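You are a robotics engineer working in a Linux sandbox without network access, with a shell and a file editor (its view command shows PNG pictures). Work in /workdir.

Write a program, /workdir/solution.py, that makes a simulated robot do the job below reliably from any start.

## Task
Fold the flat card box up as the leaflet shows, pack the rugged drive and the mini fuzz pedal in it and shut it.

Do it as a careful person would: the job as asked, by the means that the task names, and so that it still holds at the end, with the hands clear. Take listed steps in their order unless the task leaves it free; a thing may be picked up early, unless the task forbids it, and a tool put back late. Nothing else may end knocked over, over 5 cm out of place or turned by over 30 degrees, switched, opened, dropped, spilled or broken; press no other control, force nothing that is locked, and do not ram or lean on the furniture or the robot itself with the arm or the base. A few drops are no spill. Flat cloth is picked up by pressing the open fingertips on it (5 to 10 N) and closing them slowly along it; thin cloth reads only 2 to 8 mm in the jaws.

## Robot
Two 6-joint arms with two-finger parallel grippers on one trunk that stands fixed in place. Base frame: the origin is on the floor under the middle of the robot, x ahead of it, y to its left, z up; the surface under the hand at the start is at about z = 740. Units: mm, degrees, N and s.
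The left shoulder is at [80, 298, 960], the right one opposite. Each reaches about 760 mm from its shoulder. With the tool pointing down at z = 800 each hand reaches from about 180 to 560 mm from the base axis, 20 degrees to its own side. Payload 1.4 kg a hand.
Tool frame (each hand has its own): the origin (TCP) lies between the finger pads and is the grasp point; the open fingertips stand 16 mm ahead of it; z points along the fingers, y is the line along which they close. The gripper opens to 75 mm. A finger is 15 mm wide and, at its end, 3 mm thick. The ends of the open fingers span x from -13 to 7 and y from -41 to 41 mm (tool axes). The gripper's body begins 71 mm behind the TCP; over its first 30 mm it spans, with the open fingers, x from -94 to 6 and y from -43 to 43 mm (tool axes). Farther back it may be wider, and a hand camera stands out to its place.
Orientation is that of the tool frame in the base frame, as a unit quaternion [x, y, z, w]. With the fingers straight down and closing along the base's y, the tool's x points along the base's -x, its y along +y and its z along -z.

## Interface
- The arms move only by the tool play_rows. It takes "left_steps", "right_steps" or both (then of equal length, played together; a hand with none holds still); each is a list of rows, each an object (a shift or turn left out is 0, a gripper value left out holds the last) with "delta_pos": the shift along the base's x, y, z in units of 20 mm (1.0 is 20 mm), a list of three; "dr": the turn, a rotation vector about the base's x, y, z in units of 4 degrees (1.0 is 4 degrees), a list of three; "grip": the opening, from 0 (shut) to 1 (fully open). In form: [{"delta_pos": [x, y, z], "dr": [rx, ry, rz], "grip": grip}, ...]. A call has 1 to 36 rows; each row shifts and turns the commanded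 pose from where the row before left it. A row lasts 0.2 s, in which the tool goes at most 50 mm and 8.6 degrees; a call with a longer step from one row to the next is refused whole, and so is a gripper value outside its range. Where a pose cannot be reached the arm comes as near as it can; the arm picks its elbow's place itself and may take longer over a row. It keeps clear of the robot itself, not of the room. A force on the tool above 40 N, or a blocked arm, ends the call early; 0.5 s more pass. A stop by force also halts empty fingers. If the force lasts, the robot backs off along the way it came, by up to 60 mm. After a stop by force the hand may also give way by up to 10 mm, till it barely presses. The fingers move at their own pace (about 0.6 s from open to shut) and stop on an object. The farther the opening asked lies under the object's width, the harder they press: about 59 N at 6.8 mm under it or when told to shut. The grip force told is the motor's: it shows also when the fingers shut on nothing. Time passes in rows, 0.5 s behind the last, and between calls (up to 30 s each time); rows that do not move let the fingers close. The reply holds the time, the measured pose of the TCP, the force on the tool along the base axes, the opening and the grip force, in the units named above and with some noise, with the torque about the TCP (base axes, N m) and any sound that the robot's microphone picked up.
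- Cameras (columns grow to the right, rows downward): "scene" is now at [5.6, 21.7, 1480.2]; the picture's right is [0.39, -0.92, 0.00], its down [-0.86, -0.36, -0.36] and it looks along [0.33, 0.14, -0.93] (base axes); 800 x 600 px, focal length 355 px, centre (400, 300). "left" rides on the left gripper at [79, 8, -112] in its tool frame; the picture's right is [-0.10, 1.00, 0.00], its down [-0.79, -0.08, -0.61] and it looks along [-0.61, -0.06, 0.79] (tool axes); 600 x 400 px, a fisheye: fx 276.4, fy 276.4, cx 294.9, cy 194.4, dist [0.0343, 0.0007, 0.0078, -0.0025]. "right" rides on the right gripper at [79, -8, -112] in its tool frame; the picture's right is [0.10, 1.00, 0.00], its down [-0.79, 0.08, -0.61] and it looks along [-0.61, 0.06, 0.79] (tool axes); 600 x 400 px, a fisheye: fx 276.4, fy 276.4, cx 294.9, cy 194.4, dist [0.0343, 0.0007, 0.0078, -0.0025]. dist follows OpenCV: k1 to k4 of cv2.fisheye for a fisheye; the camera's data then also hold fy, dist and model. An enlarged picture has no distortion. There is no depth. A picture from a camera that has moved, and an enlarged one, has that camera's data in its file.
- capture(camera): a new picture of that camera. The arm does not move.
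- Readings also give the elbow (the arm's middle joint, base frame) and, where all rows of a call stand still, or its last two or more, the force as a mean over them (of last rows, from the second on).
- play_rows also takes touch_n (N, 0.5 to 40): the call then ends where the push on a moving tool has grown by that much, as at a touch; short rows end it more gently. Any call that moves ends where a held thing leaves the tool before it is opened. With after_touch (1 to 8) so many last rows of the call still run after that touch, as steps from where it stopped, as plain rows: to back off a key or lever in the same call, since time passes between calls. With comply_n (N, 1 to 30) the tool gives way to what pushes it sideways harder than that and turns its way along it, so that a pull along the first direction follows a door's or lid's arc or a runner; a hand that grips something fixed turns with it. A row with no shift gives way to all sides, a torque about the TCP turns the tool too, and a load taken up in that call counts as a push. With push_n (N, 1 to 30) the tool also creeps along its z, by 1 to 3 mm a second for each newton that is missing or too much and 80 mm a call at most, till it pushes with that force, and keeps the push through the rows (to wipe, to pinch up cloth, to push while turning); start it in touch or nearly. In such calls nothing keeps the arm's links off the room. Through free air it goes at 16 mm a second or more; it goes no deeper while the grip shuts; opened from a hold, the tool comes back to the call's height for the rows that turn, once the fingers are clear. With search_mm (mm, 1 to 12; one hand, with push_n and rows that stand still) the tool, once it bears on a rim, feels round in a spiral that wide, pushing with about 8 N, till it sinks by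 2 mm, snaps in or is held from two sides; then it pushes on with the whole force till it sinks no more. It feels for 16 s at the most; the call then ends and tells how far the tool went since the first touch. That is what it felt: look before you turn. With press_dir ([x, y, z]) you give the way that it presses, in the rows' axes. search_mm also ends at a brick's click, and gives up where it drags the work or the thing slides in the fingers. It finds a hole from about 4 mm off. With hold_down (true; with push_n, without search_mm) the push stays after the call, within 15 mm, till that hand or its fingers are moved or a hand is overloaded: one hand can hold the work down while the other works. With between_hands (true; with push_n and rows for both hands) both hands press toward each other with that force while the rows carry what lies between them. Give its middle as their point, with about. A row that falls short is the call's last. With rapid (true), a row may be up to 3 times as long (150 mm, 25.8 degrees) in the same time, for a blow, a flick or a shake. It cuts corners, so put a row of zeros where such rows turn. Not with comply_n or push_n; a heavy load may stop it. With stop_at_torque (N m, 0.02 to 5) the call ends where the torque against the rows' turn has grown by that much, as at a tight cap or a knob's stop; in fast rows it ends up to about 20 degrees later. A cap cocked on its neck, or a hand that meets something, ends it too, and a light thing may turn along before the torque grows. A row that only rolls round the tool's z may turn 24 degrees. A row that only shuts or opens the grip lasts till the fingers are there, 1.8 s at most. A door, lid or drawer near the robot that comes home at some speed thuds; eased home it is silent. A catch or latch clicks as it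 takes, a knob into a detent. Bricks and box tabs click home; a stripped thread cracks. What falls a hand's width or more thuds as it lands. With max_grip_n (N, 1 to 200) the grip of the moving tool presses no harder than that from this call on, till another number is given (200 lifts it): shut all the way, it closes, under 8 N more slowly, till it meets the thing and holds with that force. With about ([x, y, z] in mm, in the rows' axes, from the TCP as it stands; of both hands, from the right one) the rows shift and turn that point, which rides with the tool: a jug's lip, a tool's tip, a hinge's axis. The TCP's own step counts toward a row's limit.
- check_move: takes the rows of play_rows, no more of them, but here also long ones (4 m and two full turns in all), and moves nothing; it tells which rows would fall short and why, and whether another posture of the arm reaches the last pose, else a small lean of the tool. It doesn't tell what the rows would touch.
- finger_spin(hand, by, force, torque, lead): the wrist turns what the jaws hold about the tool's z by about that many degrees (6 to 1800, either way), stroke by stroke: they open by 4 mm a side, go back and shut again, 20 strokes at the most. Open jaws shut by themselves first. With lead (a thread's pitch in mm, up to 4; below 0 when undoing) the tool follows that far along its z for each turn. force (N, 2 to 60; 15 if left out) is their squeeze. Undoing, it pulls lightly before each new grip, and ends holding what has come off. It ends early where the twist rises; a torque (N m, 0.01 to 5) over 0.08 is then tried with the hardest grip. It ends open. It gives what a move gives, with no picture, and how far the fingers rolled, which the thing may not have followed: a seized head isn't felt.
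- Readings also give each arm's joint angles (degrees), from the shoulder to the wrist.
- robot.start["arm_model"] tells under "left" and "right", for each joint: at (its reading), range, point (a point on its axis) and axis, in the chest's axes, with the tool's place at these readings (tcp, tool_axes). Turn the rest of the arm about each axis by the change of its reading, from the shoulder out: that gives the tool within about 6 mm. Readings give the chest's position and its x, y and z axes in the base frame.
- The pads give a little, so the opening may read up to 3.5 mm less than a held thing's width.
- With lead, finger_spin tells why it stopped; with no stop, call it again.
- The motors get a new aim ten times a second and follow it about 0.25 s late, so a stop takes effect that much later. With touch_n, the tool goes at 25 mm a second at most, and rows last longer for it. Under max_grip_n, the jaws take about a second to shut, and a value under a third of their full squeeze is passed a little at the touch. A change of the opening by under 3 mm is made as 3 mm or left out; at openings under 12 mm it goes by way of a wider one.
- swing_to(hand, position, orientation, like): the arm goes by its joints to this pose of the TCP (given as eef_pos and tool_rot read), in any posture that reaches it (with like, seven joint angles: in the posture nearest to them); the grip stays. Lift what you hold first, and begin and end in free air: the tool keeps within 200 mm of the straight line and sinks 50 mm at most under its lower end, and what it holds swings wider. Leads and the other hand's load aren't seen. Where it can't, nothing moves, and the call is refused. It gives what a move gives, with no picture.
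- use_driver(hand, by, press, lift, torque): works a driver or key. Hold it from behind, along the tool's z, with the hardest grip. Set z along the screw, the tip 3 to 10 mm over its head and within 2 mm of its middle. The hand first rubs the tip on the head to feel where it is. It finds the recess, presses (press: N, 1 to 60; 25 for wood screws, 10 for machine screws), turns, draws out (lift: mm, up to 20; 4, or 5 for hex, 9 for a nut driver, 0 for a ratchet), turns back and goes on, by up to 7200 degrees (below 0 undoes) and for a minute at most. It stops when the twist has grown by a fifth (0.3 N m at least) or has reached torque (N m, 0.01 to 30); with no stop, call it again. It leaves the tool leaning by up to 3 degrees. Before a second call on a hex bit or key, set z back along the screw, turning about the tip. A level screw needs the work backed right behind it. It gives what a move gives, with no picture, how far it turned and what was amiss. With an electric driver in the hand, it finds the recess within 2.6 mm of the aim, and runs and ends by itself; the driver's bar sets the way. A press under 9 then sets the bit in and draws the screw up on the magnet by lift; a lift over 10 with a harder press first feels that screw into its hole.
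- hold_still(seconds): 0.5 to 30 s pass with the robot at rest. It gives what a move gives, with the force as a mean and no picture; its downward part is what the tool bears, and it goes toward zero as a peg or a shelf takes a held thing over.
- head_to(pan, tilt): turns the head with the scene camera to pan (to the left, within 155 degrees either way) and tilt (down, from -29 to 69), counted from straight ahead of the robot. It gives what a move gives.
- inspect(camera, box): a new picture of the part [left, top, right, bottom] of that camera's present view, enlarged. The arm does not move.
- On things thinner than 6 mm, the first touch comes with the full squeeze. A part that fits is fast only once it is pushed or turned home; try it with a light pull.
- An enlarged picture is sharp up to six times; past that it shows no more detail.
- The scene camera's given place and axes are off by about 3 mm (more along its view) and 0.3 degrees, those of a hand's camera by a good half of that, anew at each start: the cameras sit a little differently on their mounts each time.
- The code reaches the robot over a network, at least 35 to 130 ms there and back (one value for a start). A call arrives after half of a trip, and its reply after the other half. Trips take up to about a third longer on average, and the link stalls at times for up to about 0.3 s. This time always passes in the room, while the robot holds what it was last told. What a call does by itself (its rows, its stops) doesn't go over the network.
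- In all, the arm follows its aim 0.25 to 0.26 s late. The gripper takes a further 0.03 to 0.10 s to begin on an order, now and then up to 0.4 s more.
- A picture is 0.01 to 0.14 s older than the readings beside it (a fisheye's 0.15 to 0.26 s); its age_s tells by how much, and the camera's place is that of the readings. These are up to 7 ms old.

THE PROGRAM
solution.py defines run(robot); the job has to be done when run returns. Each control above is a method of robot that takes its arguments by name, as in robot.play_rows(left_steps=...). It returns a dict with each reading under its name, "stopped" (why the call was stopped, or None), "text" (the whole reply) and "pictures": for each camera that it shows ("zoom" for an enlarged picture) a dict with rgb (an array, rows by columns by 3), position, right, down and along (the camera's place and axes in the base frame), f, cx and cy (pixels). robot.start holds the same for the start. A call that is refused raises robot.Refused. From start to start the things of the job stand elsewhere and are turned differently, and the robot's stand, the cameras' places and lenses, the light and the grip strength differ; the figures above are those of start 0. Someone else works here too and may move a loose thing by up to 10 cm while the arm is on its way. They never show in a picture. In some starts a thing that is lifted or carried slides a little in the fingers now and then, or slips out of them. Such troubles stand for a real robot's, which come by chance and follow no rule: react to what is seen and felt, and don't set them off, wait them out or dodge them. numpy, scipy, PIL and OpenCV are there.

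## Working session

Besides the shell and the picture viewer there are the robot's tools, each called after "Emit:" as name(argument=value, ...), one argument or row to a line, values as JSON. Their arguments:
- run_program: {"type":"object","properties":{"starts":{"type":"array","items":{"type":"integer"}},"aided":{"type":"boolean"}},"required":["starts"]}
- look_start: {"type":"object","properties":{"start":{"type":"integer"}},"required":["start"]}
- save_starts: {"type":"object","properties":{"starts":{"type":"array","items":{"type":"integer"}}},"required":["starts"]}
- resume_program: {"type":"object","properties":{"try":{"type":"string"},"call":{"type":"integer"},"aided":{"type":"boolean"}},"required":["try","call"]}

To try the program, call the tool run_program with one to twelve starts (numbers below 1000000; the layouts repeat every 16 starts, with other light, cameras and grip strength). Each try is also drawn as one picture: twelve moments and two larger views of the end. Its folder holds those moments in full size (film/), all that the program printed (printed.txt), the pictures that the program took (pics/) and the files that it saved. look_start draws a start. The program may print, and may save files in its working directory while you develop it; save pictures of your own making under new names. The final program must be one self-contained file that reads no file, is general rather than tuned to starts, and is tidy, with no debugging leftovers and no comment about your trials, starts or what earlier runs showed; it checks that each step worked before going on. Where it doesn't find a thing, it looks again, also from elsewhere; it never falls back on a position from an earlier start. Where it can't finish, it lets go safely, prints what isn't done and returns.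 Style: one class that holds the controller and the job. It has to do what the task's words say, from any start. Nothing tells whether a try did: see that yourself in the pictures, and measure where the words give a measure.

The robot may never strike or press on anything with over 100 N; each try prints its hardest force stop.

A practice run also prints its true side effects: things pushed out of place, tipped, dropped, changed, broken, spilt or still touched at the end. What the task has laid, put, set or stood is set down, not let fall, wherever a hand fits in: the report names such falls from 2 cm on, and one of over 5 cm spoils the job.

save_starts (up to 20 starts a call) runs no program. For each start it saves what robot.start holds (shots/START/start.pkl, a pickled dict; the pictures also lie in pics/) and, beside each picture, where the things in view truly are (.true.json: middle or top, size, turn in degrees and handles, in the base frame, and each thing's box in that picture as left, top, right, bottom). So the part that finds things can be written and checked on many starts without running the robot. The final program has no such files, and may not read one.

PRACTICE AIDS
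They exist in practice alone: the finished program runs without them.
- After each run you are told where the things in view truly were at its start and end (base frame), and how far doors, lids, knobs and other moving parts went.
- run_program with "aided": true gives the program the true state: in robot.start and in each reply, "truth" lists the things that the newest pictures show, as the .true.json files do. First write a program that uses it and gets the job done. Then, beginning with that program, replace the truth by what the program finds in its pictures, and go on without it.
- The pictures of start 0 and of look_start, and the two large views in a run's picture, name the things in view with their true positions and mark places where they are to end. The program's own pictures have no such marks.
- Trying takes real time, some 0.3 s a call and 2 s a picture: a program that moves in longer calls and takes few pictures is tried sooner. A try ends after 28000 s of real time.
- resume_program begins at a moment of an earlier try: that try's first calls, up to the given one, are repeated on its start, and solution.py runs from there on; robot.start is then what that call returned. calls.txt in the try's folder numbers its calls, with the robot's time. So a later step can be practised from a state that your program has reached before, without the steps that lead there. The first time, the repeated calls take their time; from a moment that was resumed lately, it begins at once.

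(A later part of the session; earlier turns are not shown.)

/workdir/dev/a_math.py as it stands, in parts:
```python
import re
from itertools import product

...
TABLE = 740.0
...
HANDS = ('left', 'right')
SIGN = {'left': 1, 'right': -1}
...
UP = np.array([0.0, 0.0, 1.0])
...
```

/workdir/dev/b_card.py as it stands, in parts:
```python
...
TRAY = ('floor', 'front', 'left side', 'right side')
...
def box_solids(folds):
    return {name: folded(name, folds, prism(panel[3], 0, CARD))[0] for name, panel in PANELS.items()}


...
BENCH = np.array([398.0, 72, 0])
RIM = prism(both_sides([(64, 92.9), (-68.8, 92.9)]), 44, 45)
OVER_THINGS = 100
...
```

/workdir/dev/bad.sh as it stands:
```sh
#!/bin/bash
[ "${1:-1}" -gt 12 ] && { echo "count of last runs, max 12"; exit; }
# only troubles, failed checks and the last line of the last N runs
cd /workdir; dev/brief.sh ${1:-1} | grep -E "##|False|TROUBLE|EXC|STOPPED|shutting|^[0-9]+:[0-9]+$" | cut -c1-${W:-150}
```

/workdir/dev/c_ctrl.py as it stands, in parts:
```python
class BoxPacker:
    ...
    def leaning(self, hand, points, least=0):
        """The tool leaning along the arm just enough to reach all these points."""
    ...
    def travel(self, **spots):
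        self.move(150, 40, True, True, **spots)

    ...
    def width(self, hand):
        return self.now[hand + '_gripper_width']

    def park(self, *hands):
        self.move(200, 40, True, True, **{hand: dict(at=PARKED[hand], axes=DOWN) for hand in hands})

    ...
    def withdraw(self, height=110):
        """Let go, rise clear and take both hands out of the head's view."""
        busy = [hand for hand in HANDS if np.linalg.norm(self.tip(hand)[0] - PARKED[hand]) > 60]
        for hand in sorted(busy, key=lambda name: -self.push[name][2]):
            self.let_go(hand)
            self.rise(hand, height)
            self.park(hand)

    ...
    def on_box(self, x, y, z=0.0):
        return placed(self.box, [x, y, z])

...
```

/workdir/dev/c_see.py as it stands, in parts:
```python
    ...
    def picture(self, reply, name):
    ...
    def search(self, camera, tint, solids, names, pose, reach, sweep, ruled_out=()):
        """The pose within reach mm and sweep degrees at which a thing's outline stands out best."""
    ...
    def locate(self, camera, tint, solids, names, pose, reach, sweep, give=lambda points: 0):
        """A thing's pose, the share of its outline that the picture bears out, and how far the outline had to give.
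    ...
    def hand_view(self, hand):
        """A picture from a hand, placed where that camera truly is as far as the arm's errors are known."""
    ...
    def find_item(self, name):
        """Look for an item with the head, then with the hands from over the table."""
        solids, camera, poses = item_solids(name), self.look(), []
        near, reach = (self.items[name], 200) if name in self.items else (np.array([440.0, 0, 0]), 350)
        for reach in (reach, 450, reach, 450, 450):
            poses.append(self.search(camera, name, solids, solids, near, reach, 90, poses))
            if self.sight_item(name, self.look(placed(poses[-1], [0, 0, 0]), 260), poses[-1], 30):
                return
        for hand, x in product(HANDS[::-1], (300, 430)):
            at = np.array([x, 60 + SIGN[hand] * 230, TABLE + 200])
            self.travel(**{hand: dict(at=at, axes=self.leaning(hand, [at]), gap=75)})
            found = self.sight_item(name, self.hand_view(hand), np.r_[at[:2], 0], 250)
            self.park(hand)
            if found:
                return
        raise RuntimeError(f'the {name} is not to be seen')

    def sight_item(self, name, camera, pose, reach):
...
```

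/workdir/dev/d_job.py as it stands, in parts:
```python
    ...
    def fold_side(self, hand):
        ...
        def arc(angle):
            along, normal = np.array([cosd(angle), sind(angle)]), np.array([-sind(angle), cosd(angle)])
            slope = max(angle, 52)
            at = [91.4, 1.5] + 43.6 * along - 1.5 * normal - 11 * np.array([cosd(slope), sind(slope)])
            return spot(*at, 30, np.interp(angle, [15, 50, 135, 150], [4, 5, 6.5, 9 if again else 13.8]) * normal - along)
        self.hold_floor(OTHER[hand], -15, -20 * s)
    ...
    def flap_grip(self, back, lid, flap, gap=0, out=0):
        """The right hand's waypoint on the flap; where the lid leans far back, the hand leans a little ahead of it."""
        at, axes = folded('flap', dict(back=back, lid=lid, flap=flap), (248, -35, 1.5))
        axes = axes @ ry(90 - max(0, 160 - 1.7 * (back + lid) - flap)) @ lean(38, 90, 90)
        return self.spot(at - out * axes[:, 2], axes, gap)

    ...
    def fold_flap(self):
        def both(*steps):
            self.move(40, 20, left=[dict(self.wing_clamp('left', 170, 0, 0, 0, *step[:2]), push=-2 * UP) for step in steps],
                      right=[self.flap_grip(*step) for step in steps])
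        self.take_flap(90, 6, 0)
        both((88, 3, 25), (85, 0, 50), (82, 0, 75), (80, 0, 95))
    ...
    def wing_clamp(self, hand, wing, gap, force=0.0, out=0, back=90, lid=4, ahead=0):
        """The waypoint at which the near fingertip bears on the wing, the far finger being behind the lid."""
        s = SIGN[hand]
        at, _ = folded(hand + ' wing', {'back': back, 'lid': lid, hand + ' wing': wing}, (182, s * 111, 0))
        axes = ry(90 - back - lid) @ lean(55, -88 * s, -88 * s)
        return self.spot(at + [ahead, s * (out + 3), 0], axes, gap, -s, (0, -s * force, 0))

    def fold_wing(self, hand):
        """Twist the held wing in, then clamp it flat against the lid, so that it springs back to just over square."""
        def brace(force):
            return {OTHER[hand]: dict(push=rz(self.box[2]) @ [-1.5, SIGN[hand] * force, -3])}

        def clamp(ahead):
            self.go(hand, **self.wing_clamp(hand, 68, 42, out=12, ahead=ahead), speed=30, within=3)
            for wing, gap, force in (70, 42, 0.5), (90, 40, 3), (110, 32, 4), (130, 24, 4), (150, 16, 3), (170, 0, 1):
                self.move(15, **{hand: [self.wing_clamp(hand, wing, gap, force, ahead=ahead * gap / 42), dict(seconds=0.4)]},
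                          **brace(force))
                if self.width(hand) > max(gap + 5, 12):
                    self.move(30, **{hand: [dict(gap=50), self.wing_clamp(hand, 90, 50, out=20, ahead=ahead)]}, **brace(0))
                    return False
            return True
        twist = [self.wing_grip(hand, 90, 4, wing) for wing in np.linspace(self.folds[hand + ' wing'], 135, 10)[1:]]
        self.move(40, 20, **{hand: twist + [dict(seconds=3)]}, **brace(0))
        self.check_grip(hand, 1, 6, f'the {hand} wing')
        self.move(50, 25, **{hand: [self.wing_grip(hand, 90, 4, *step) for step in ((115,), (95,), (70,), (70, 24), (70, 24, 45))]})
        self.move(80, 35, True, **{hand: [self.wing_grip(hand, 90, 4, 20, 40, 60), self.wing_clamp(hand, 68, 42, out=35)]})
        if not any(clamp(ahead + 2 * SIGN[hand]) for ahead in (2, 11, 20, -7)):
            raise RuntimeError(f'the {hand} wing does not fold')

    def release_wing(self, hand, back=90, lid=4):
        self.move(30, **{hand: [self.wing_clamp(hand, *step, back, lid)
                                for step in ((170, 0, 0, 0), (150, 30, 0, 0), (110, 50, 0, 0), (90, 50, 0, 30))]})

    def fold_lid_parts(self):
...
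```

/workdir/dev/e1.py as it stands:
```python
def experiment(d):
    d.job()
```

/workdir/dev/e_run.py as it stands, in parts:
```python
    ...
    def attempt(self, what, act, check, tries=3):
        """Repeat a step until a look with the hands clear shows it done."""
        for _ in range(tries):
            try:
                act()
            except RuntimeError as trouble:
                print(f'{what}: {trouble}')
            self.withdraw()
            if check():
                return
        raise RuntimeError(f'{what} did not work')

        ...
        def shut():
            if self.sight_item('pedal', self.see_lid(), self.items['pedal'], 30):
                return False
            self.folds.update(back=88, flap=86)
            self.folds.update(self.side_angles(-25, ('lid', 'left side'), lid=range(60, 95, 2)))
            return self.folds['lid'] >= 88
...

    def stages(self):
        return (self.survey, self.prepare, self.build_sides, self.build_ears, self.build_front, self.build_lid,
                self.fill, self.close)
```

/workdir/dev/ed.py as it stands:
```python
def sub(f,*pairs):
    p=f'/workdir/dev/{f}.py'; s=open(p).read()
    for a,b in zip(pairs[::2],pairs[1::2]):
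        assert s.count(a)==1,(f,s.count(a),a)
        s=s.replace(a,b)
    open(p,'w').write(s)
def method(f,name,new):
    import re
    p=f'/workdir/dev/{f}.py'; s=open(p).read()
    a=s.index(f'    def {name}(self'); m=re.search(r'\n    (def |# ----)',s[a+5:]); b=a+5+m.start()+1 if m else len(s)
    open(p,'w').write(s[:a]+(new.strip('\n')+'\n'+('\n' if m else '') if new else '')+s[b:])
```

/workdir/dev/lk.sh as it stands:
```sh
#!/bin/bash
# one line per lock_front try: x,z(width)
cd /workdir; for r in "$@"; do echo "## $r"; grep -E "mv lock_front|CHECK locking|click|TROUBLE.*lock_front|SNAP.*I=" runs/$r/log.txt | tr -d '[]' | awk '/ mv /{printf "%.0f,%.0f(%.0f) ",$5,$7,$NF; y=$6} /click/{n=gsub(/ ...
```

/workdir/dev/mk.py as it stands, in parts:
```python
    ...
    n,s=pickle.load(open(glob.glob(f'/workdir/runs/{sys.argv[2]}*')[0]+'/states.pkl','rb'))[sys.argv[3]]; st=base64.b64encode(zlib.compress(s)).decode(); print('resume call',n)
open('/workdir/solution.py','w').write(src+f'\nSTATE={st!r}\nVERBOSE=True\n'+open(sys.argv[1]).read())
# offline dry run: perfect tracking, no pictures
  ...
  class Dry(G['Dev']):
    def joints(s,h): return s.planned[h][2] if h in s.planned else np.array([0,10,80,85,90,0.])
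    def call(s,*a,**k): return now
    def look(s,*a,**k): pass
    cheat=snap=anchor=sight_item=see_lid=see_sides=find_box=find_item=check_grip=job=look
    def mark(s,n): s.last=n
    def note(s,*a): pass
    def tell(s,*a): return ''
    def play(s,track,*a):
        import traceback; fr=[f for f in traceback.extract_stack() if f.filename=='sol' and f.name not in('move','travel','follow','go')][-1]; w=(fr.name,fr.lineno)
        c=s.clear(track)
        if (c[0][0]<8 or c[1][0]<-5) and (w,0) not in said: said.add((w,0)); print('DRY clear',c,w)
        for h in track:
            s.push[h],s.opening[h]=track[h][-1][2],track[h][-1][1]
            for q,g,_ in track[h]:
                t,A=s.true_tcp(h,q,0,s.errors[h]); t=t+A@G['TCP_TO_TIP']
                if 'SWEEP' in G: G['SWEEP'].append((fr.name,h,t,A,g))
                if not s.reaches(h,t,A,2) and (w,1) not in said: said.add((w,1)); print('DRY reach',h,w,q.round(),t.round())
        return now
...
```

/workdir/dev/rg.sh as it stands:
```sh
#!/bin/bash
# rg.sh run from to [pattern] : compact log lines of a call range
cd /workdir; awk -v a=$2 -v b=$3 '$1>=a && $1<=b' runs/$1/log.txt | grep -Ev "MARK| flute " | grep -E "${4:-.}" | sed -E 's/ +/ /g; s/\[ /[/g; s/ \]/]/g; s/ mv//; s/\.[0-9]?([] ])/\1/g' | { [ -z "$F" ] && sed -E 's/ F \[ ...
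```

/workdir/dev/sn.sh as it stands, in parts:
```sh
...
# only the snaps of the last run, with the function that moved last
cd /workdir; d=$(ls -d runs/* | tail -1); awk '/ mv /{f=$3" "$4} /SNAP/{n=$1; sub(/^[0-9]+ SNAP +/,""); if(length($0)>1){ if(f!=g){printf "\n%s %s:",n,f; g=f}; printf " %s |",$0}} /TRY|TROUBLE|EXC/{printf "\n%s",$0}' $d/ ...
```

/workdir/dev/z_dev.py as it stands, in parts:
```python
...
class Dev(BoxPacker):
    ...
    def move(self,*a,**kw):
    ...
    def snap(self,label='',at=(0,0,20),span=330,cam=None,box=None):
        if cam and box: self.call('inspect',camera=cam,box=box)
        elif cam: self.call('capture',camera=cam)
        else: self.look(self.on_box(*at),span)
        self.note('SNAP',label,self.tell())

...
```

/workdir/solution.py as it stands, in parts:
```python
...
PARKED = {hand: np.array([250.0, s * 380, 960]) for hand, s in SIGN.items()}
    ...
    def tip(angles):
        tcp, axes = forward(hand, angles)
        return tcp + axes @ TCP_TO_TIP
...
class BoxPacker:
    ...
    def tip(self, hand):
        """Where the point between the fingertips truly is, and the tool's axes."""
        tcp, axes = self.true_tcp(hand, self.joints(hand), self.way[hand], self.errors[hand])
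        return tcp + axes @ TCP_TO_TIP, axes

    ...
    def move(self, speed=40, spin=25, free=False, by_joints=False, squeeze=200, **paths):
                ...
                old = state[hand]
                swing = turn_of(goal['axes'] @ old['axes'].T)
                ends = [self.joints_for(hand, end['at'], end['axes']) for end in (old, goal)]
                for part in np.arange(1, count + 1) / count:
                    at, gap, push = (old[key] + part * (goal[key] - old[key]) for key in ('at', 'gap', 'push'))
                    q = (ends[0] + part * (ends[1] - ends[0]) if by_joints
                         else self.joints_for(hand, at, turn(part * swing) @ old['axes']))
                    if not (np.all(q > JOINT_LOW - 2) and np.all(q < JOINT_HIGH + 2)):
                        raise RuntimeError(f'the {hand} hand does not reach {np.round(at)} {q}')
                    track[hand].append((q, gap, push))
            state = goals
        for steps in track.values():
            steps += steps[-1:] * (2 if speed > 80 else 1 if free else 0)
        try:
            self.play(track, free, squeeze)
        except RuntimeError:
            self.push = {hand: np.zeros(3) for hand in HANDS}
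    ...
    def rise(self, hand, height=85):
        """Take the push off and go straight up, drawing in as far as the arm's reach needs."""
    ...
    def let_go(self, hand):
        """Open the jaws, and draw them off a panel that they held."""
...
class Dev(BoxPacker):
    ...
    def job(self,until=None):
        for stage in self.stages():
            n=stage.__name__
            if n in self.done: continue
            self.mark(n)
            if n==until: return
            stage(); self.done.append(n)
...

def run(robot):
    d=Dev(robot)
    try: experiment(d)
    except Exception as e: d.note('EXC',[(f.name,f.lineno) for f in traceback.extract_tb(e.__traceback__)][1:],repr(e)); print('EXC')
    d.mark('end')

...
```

```bash
cd /workdir && sed -i 's/(-68.8, 92.9)/(-67.7, 92.9)/' dev/b_card.py && dev/rg.sh 126_start43 520 536 | grep -v "in reach"; for s in 39 40 42 43 36 37 41 44; do echo -n "$s: "; grep -E "CHECK (folding the (left|right) side|turning|righting)" runs/126_start$s/log.txt | sed -E 's/.*CHECK (.)[a-z]* the (.).* (True|False) ls=([-0-9]+)\/([-0-9]+)( rs=([-0-9]+)\/([-0-9]+))?.*/\1\2:\5,\8/; /CHECK/d' | tr '\n' ' '; grep "^[0-9]* crease " runs/126_start$s/log.txt | tail -1 | cut -d' ' -f4; done; dev/lk.sh 126_start{39,40,42,43,36,37,41,44} | grep -v '##'
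```

```text
522 pack pedal 0 right [301 -162 56] 12
523 travel r [-90 -234 67] err [-0 -0 0] w 73.3
525 item pedal [299 -162 56] 84 0.2
526 go r [-94 -237 36] err [-2 -3 -0] w 73.3
527 go r [-91 -233 37] err [0 0 0] w 73.3
528 carry r [-93 -234 4] err [-1 -0 -0] w 73.3
529 carry r [-92 -234 5] err [-0 -0 0] w 39.5
530 STOPPED stopped in row 5 (right hand): the held thing left the tool; the commanded pose is now the measure
531 carry r [5 -38 56] err [-0 -0 -2] w 0.0
532 rise r [8 -36 106] err [2 1 -3] w 0.0
533 park r [-146 -449 219] err [-1 2 -0] w 0.0
534 box [389 73 0] 0.9
536 item pedal [302 -161 56] 92 0.2
536 CHECK packing the pedal False ls=89/89 rs=89/89 lf=90/84 rf=90/85 lb=94/96 rb=95/94 F=89/89 T=80/85 I=99/9
536 TRY packing the pedal
39: fl:85, fl:88, fr:88,90 tr:88,81 tl:87,81 rl:89,81 rr:89,90 9.0
40: fl:88, fr:88, fr:88,90 tr:88,81 tl:87,81 rl:89,82 rr:89,90 8.6
42: fl:87, fr:85, fr:85,90 tr:85,81 tl:83,81 rl:86,81 rr:86,91 13.1
43: fl:91, fr:91,86 tr:91,78 tl:89,78 rr:89,87 8.6
36: fl:88, fr:90,90 tr:89,82 tl:88,83 rr:88,91 8.6
37: fl:88, fr:90,86 tr:90,77 tl:86,79 rl:89,78 rr:90,88 11.2
41: fl:88, fr:88,90 tr:88,81 tl:87,81 rl:89,81 rr:89,91 8.6
44: fl:90, fr:90,90 tr:90,81 tl:89,82 rr:89,91 8.6
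-98,69(0) -84,58(30) -82,46(54) -56,46(40) -52,38(37) -52,27(37) -50,20(37) -51,18(31) -54,16(24) -57,16(18) -61,17(9) CLICK2 -63,14(14) -69,12(40) y=53 -> True @376 err 1.4 -3.6 0.4
-98,69(0) -86,59(29) -80,46(54) -56,45(38) -51,38(38) -51,29(38) -50,21(38) -53,17(30) -55,14(24) -58,14(19) -63,15(8) CLICK2 -64,13(14) -67,14(40) y=52 -> True @479 err 2.1 -7.4 -0.4
-98,68(0) -86,57(30) -80,46(54) -54,46(37) -52,37(37) -51,28(37) -51,20(37) -53,16(33) -55,14(25) -58,14(19) -62,15(8) CLICK2 -64,13(14) -70,10(40) y=52 -> True @435 err 2.4 -0.8 0.6
-97,68(0) -83,58(30) -79,46(54) -57,44(37) -50,37(37) -50,26(37) -50,20(37) -52,17(31) -56,15(24) -59,15(20) -64,14(9) CLICK2 -65,14(14) -69,12(40) y=51 -> True @364 err 2. 3.1 0.2
-97,68(0) -85,58(30) -80,45(54) -55,46(38) -50,38(38) -50,27(38) -50,21(38) -52,17(32) -55,15(24) -58,15(20) -63,15(9) CLICK2 -64,14(14) -69,12(40) y=50 -> True @396 err 1.2 2.7 0.5
-99,68(0) -87,58(30) -82,46(54) -53,47(37) -49,38(37) -50,28(37) -49,20(37) -52,17(31) -54,15(24) -57,15(19) -62,15(9) CLICK2 -63,14(14) -69,13(40) y=52 -> True @411 err -0.4 -4.2 -0.
-99,70(0) -83,59(30) -81,46(54) -56,46(37) -50,38(37) -50,27(37) -50,20(37) -52,17(31) -56,15(24) -58,15(20) -63,15(9) CLICK2 -64,14(14) -70,13(40) y=52 -> True @370 err 3.8 0.7 0.3
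-101,70(0) -85,59(30) -80,46(54) -55,46(37) -51,37(37) -51,28(37) -50,20(37) -52,17(31) -55,16(23) -58,15(20) -63,16(9) CLICK2 -64,14(14) -69,13(40) y=54 -> True @319 err -0.7 2.6 0.6
```

```bash
cd /workdir && for s in 39 40 42 43 36 37 41 44; do grep "mv clamp" runs/126_start$s/log.txt | tail -2 | awk '{printf "%s %s  ",$4,$NF}'; grep -c "mv clamp" runs/126_start$s/log.txt; done; grep MARK runs/126_start44/log.txt | tail -9 | tr '\n' ' '; n=$(grep "mv clamp" runs/126_start44/log.txt | head -1 | cut -d' ' -f1); dev/rg.sh 126_start44 $n $((n+6)) " r "
```

```text
l 6.5  r 3.8  24
l 6.3  r 3.9  24
l 7.1  r 3.8  24
l 5.2  r 4.2  24
l 7.0  r 3.8  24
l 6.7  r 4.1  24
l 8.2  r 3.5  24
l 6.8  r 3.6  24
323 === MARK a9 t 604.1 338 === MARK a10 t 637.6 407 === MARK a11 t 796.5 433 === MARK fill t 851.1 435 === MARK a12 t 851.1 461 === MARK a13 t 893.4 482 === MARK close t 929.8 482 === MARK a14 t 929.8 510 === MARK end t 1009.0 365 clamp r [60 -101 118] err [-0 -0 1] w 41.1
366 clamp r [57 -88 119] err [-0 4 3] w 41.1
367 clamp r [54 -79 119] err [0 4 3] w 32.0
368 clamp r [54 -73 119] err [-0 3 3] w 24.2
369 clamp r [58 -70 118] err [1 -0 2] w 14.6
370 clamp r [58 -69 118] err [2 -3 2] w 4.7
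```

```bash
cd /workdir && python3 - <<'EOF'
exec(open('dev/ed.py').read())
sub('d_job',"9 if again else 13.8","9 if again else 15.5",
"""            raise RuntimeError(f'the {hand} wing does not fold')
""","""            raise RuntimeError(f'the {hand} wing does not fold')
        # Card that stays clamped flat goes on yielding.
        self.move(**{hand: dict(gap=self.width(hand) + 5)})
""","""        self.move(30, **{hand: [self.wing_clamp(hand, *step, back, lid)
                                for step in ((170, 0, 0, 0), (150, 30, 0, 0), (110, 50, 0, 0), (90, 50, 0, 30))]})
""","""        steps = (170, self.opening[hand], 0, 0), (150, 30, 0, 0), (110, 50, 0, 0), (90, 50, 0, 30)
        self.move(30, **{hand: [self.wing_clamp(hand, *step, back, lid) for step in steps]})
""","""            self.move(40, 20, left=[dict(self.wing_clamp('left', 170, 0, 0, 0, *step[:2]), push=-2 * UP) for step in steps],
                      right=[self.flap_grip(*step) for step in steps])
""","""            clamps = [self.wing_clamp('left', 162, self.opening['left'], 0, 0, *step[:2]) for step in steps]
            self.move(40, 20, left=[dict(clamp, push=-2 * UP) for clamp in clamps],
                      right=[self.flap_grip(*step) for step in steps])
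""")
sub('d_job',"steps = (170, self.opening","steps = (162, self.opening")
method('c_see','find_box','''
    def hand_views(self):
        """Pictures from the hands, one after another from several places over the table."""
        for hand, x in product(HANDS[::-1], (300, 430)):
            at = np.array([x, 60 + SIGN[hand] * 230, TABLE + 200])
            self.travel(**{hand: dict(at=at, axes=self.leaning(hand, [at]), gap=75)})
            camera = self.hand_view(hand)
            self.park(hand)
            yield camera

    def find_box(self, names, middle=(50, 0, 0), span=430):
        """Find the box again by the named panels, whose fold angles are certain; gives the picture."""
        solids = box_solids(self.folds)
        wider = chain((self.look() for _ in range(2)), self.hand_views())
        while True:
            camera = self.look(self.on_box(*middle), span)
            pose, share, _ = self.locate(camera, 'card', solids, names, self.box, 50, 21)
            if names == TRAY and pose[0] < self.edge + 68:
                # Beyond the table the ground may have the card's hue, but the tray's lit rim still stands out.
                rim = {'rim': RIM, 'back': solids['back'], 'lid': solids['lid']}
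                pose, share, _ = max((pose, share, 0), self.locate(camera, 'lit', rim, ['rim'], pose, 13, 3),
                                     key=lambda found: found[1])
            self.note('box', pose, share)
            if share > 0.45:
                self.box = pose
                return camera
            view = next(wider, None)
            if view is None:
                raise RuntimeError('the box is not to be seen')
            self.box = self.search(view, 'card', solids, names, self.box, 250, 75)
''')
sub('c_see',"""        for hand, x in product(HANDS[::-1], (300, 430)):
            at = np.array([x, 60 + SIGN[hand] * 230, TABLE + 200])
            self.travel(**{hand: dict(at=at, axes=self.leaning(hand, [at]), gap=75)})
            found = self.sight_item(name, self.hand_view(hand), np.r_[at[:2], 0], 250)
            self.park(hand)
            if found:
                return
        raise RuntimeError(f'the {name} is not to be seen')
""","""        if not any(self.sight_item(name, view, np.r_[view['position'][:2] + [70, 0], 0], 250) for view in self.hand_views()):
            raise RuntimeError(f'the {name} is not to be seen')
""")
sub('a_math',"from itertools import product","from itertools import chain, product")
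EOF
cat > dev/e6.py <<'EOF'
def experiment(d):
    d.fold_lid_parts(); d.withdraw(); d.snap('wings',(100,0,60),380); d.note(d.tell(True))
    d.snap('',(100,-80,60),150);d.note(d.tell(True))
EOF
python3 dev/mk.py dev/e6.py 126_start44 a10
```

```text
resume call 338
```

Emit:
resume_program(
  try="126_start44",
  call=338,
  aided=true,
)

```text
start 44: the program ran to its end; ended at 802 s after 74 calls; force stops 0; side effects: none; picture: runs/127_start44/film.png
truly, at the start (base frame, mm): flat card box middle [441.0, 22.0, 741.0], turned -90.0 degrees; rugged drive middle [571.0, -219.0, 749.0], turned 153.0 degrees; flat card box inside top [443.0, 22.0, 743.0], turned -90.0 degrees; mini fuzz pedal middle [374.0, -228.0, 756.0], turned 29.0 degrees; flat card box left front ear middle [350.0, 135.0, 741.0], turned to -0.0 degrees (shut 90.0, open 0.0); flat card box wall top middle [328.0, 22.0, 741.0], turned to -0.0 degrees (shut 90.0, open 0.0); flat card box front wall middle [353.0, 22.0, 741.0], turned to -0.0 degrees (shut 90.0, open 0.0); flat card box inner wall middle [303.0, 22.0, 741.0], turned to -0.0 degrees (shut 90.0, open 0.0); flat card box left side middle [441.0, 135.0, 741.0], turned to 0.0 degrees (shut 90.0, open 0.0); flat card box right front ear middle [351.0, -91.0, 741.0], turned to -0.0 degrees (shut 90.0, open 0.0); flat card box right side middle [441.0, -91.0, 741.0], turned to 0.0 degrees (shut 90.0, open 0.0); flat card box left back ear middle [528.0, 135.0, 741.0], turned to 0.0 degrees (shut 90.0, open 0.0); flat card box back wall middle [529.0, 22.0, 741.0], turned to -0.0 degrees (shut 90.0, open 0.0); duster middle [486.0, -394.0, 756.0], its own corners [[472.0, -278.0, 742.0], [413.0, -367.0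, 741.0], [402.0, -487.0, 741.0], [553.0, -401.0, 741.0]], 29% lying open; cleaner bottle cap middle [341.0, -470.0, 748.0], turned 90.0 degrees; flat card box right back ear middle [529.0, -91.0, 741.0], turned to 0.0 degrees (shut 90.0, open 0.0)
truly, at the end (base frame, mm): flat card box middle [370.0, 67.0, 741.0], turned -89.0 degrees; rugged drive middle [571.0, -219.0, 749.0], turned 153.0 degrees; flat card box inside top [371.0, 67.0, 743.0], turned -89.0 degrees; mini fuzz pedal middle [374.0, -228.0, 756.0], turned 29.0 degrees; cleaner bottle cap middle [341.0, -470.0, 748.0], turned 90.0 degrees; folded teal t-shirt middle [465.0, 407.0, 771.0], turned -89.0 degrees; folded teal t-shirt middle [473.0, 412.0, 750.0], turned -91.0 degrees; flat card box left side middle [367.0, 159.0, 763.0], turned to 90.0 degrees (shut 90.0, open 0.0); duster middle [486.0, -394.0, 756.0], its own corners [[472.0, -278.0, 742.0], [413.0, -367.0, 741.0], [402.0, -487.0, 741.0], [553.0, -401.0, 741.0]], 29% lying open; flat card box left front ear middle [305.0, 130.0, 763.0], turned to 89.5 degrees (shut 90.0, open 0.0); flat card box left lid wing middle [497.0, 156.0, 829.0], turned to 93.8 degrees (shut 90.0, open 0.0); flat card box left back ear middle [429.0, 136.0, 763.0], turned to 94.1 degrees (shut 90.0, open 0.0); flat card box wall top middle [306.0, 65.0, 785.0], turned to 81.3 degrees (shut 90.0, open 0.0); flat card box front wall middle [303.0, 65.0, 763.0], turned to 89.4 degrees (shut 90.0, open 0.0); flat card box inner wall middle [310.0, 66.0, 764.0], turned to 97.7 degrees (shut 90.0, open 0.0); swab tube middle [600.0, -365.0, 780.0], turned -90.0 degrees
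truly, parts that move: flat card box left front ear turns from 90 (shut) to 0 (open) degrees: -0 at the start, -69.2 to 141.9 on the way, 89.5 at the end; flat card box wall top turns from 90 (shut) to 0 (open) degrees: -0 at the start, -0 to 98.9 on the way, 81.3 at the end; flat card box front wall turns from 90 (shut) to 0 (open) degrees: -0 at the start, -0 to 90.9 on the way, 89.4 at the end; flat card box inner wall turns from 90 (shut) to 0 (open) degrees: -0 at the start, -0 to 111 on the way, 97.7 at the end; flat card box left side turns from 90 (shut) to 0 (open) degrees: 0 at the start, 0 to 157.9 on the way, 90 at the end; flat card box right front ear turns from 90 (shut) to 0 (open) degrees: -0 at the start, -71.8 to 143.5 on the way, 89.6 at the end; flat card box right side turns from 90 (shut) to 0 (open) degrees: 0 at the start, 0 to 158.7 on the way, 90.4 at the end; flat card box left back ear turns from 90 (shut) to 0 (open) degrees: 0 at the start, -69.2 to 162.4 on the way, 94.1 at the end
```

```bash
cd /workdir; r=$(ls -d runs/*_start44 | tail -1); tail -6 $r/log.txt | cut -c1-200; dev/rg.sh $(basename $r) 360 420 "clamp|fold_wing|both|release_wing|STOP" | awk '{printf "%s %s %s %s; ",$1,$2,$3,$NF}'
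```

```text
410   mv park r [-134.9 -451.   224.8] err [1.2 1.3 4.8] F [ 6.  -1.1  2.1] w 0.0
411 SNAP wings F=89 I=98 lb=94 lf=90 lw=94 ls=90 T=81 box=[370, 67, 741],1,t0
411 F=89 I=98 lb=94 lf=90 lw=94 ls=90 T=81 box=[370, 67, 741],1,t0
412 SNAP  
412 F=89 I=98 lb=94 lf=90 lw=94 ls=90 T=81 box=[370, 67, 741],1,t0
412 === MARK end t 801.4
366 fold_wing l 2.1; 366 fold_wing r 2.1; 367 fold_wing r 24.2; 368 fold_wing r 41.1; 370 clamp l 2.1; 370 clamp r 41.1; 371 clamp l 2.1; 371 clamp r 41.1; 372 clamp l 2.1; 372 clamp r 32.0; 373 clamp l 2.1; 373 clamp r 23.7; 374 clamp l 2.1; 374 clamp r 15.3; 375 clamp l 2.1; 375 clamp r 4.4; 376 fold_wing r 9.4; 378 fold_wing l 2.1; 378 fold_wing r 9.6; 379 fold_wing l 24.2; 380 fold_wing l 43.2; 382 clamp l 43.2; 382 clamp r 9.4; 383 clamp l 40.0; 383 clamp r 9.4; 384 clamp l 32.0; 384 clamp r 9.4; 385 clamp l 23.9; 385 clamp r 9.1; 386 clamp l 14.6; 386 clamp r 9.4; 387 clamp l 3.9; 387 clamp r 9.6; 388 fold_wing l 13.3; 389 release_wing r 50.2; 396 both l 9.1; 396 both r 2.1; 398 both l 9.1; 398 both r 2.1; 405 release_wing l 50.2; 
```

```bash
cd /workdir && grep "CHECK folding the wings" runs/126_start*/log.txt | sed -E 's/.*(start[0-9]+).* (box \[[^]]*\]).*/\1 \2/' | tr '\n' ' '; python3 - <<'EOF'
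exec(open('dev/ed.py').read())
sub('d_job',"self.width(hand) + 5)})","self.width(hand) + 3.3)})")
method('e_run','stages','''
    def stages(self):
        return {'finding the things': self.survey, 'laying the blank within reach': self.prepare,
                'the sides': self.build_sides, 'the ears': self.build_ears, 'the front wall': self.build_front,
                'the back wall, wings and flap': self.build_lid, 'packing': self.fill, 'shutting the lid': self.close}

    def work(self):
        """Go through the stages; where one fails, let go and tell what is not done."""
        stages = self.stages()
        try:
            for name in list(stages):
                stages[name]()
                del stages[name]
            print('The box is folded, packed and shut.')
        except (RuntimeError, self.robot.Refused) as trouble:
            print(f'Stopped, as {trouble}. Not done: {"; ".join(stages)}.')
            self.withdraw()
''')
open('dev/e_run.py','a').write('''

def run(robot):
    BoxPacker(robot).work()
''')
sub('e_run',"""            except RuntimeError as trouble:
                print(f'{what}: {trouble}')""","""            except (RuntimeError, self.robot.Refused) as trouble:
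                print(f'{what}: {trouble}')""")
method('c_ctrl','withdraw','''
    def withdraw(self):
        """Let go, rise clear and take both hands out of the head's view; a hand that is stopped tries again higher."""
        for height in (110, 150, 190):
            busy = [hand for hand in HANDS if np.linalg.norm(self.tip(hand)[0] - PARKED[hand]) > 60]
            for hand in sorted(busy, key=lambda name: -self.push[name][2]):
                try:
                    self.let_go(hand)
                    self.rise(hand, height)
                    self.park(hand)
                except (RuntimeError, self.robot.Refused) as trouble:
                    print(f'withdrawing the {hand} hand: {trouble}')
''')
sub('z_dev',"for stage in self.stages():","for stage in self.stages().values():")
EOF
grep -n "withdraw([0-9h]" dev/[a-z]_*.py
cat > dev/mkfinal.py <<'EOF'
import glob,re
src=''.join(open(f).read() for f in sorted(glob.glob('/workdir/dev/[a-e]_*.py')))
src=''.join(l for l in src.splitlines(True) if not re.match(r'\s*self\.(note|snap)\(|\s*self\.score =',l))
src=src.replace(' {np.round(at)} {q}',' {np.round(at)}')
assert not re.search(r'\.note|\.snap|self\.score|truth',src)
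open('/workdir/solution.py','w').write(src); open('/workdir/dev/final.py','w').write(src)
print(len(src.splitlines()),'lines; longest',max(map(len,src.splitlines())))
EOF
python3 dev/mkfinal.py; python3 -m pyflakes solution.py; awk 'length>120{print FILENAME":"FNR": "length}' dev/[a-e]_*.py | tr '\n' ' '; python3 dev/mk.py dev/e1.py
```

```text
start36 box [375.9  68.8   4.6] start37 box [357.7  90.8   4.3] start39 box [369.9  66.    4.3] start40 box [368.5  90.5   4.4] start41 box [359.5  91.3   2.1] start43 box [383.   69.2   4.7] start44 box [374.8  68.9   4.8] 1712 lines; longest 146
dev/c_ctrl.py:229: 121 dev/c_see.py:135: 124 dev/c_see.py:250: 125 dev/c_see.py:277: 125 dev/c_take.py:10: 131 dev/c_take.py:24: 121 dev/c_take.py:122: 122 dev/d_job.py:23: 121 dev/d_job.py:40: 121 dev/d_job.py:77: 122 dev/d_job.py:91: 146 dev/d_job.py:283: 136 dev/d_job.py:329: 122 dev/d_job.py:348: 125 dev/d_job.py:351: 123 dev/d_job.py:357: 132 dev/d_job.py:358: 123 dev/d_job.py:392: 125 dev/d_job.py:403: 124 
python3.13: No module named pyflakes
```

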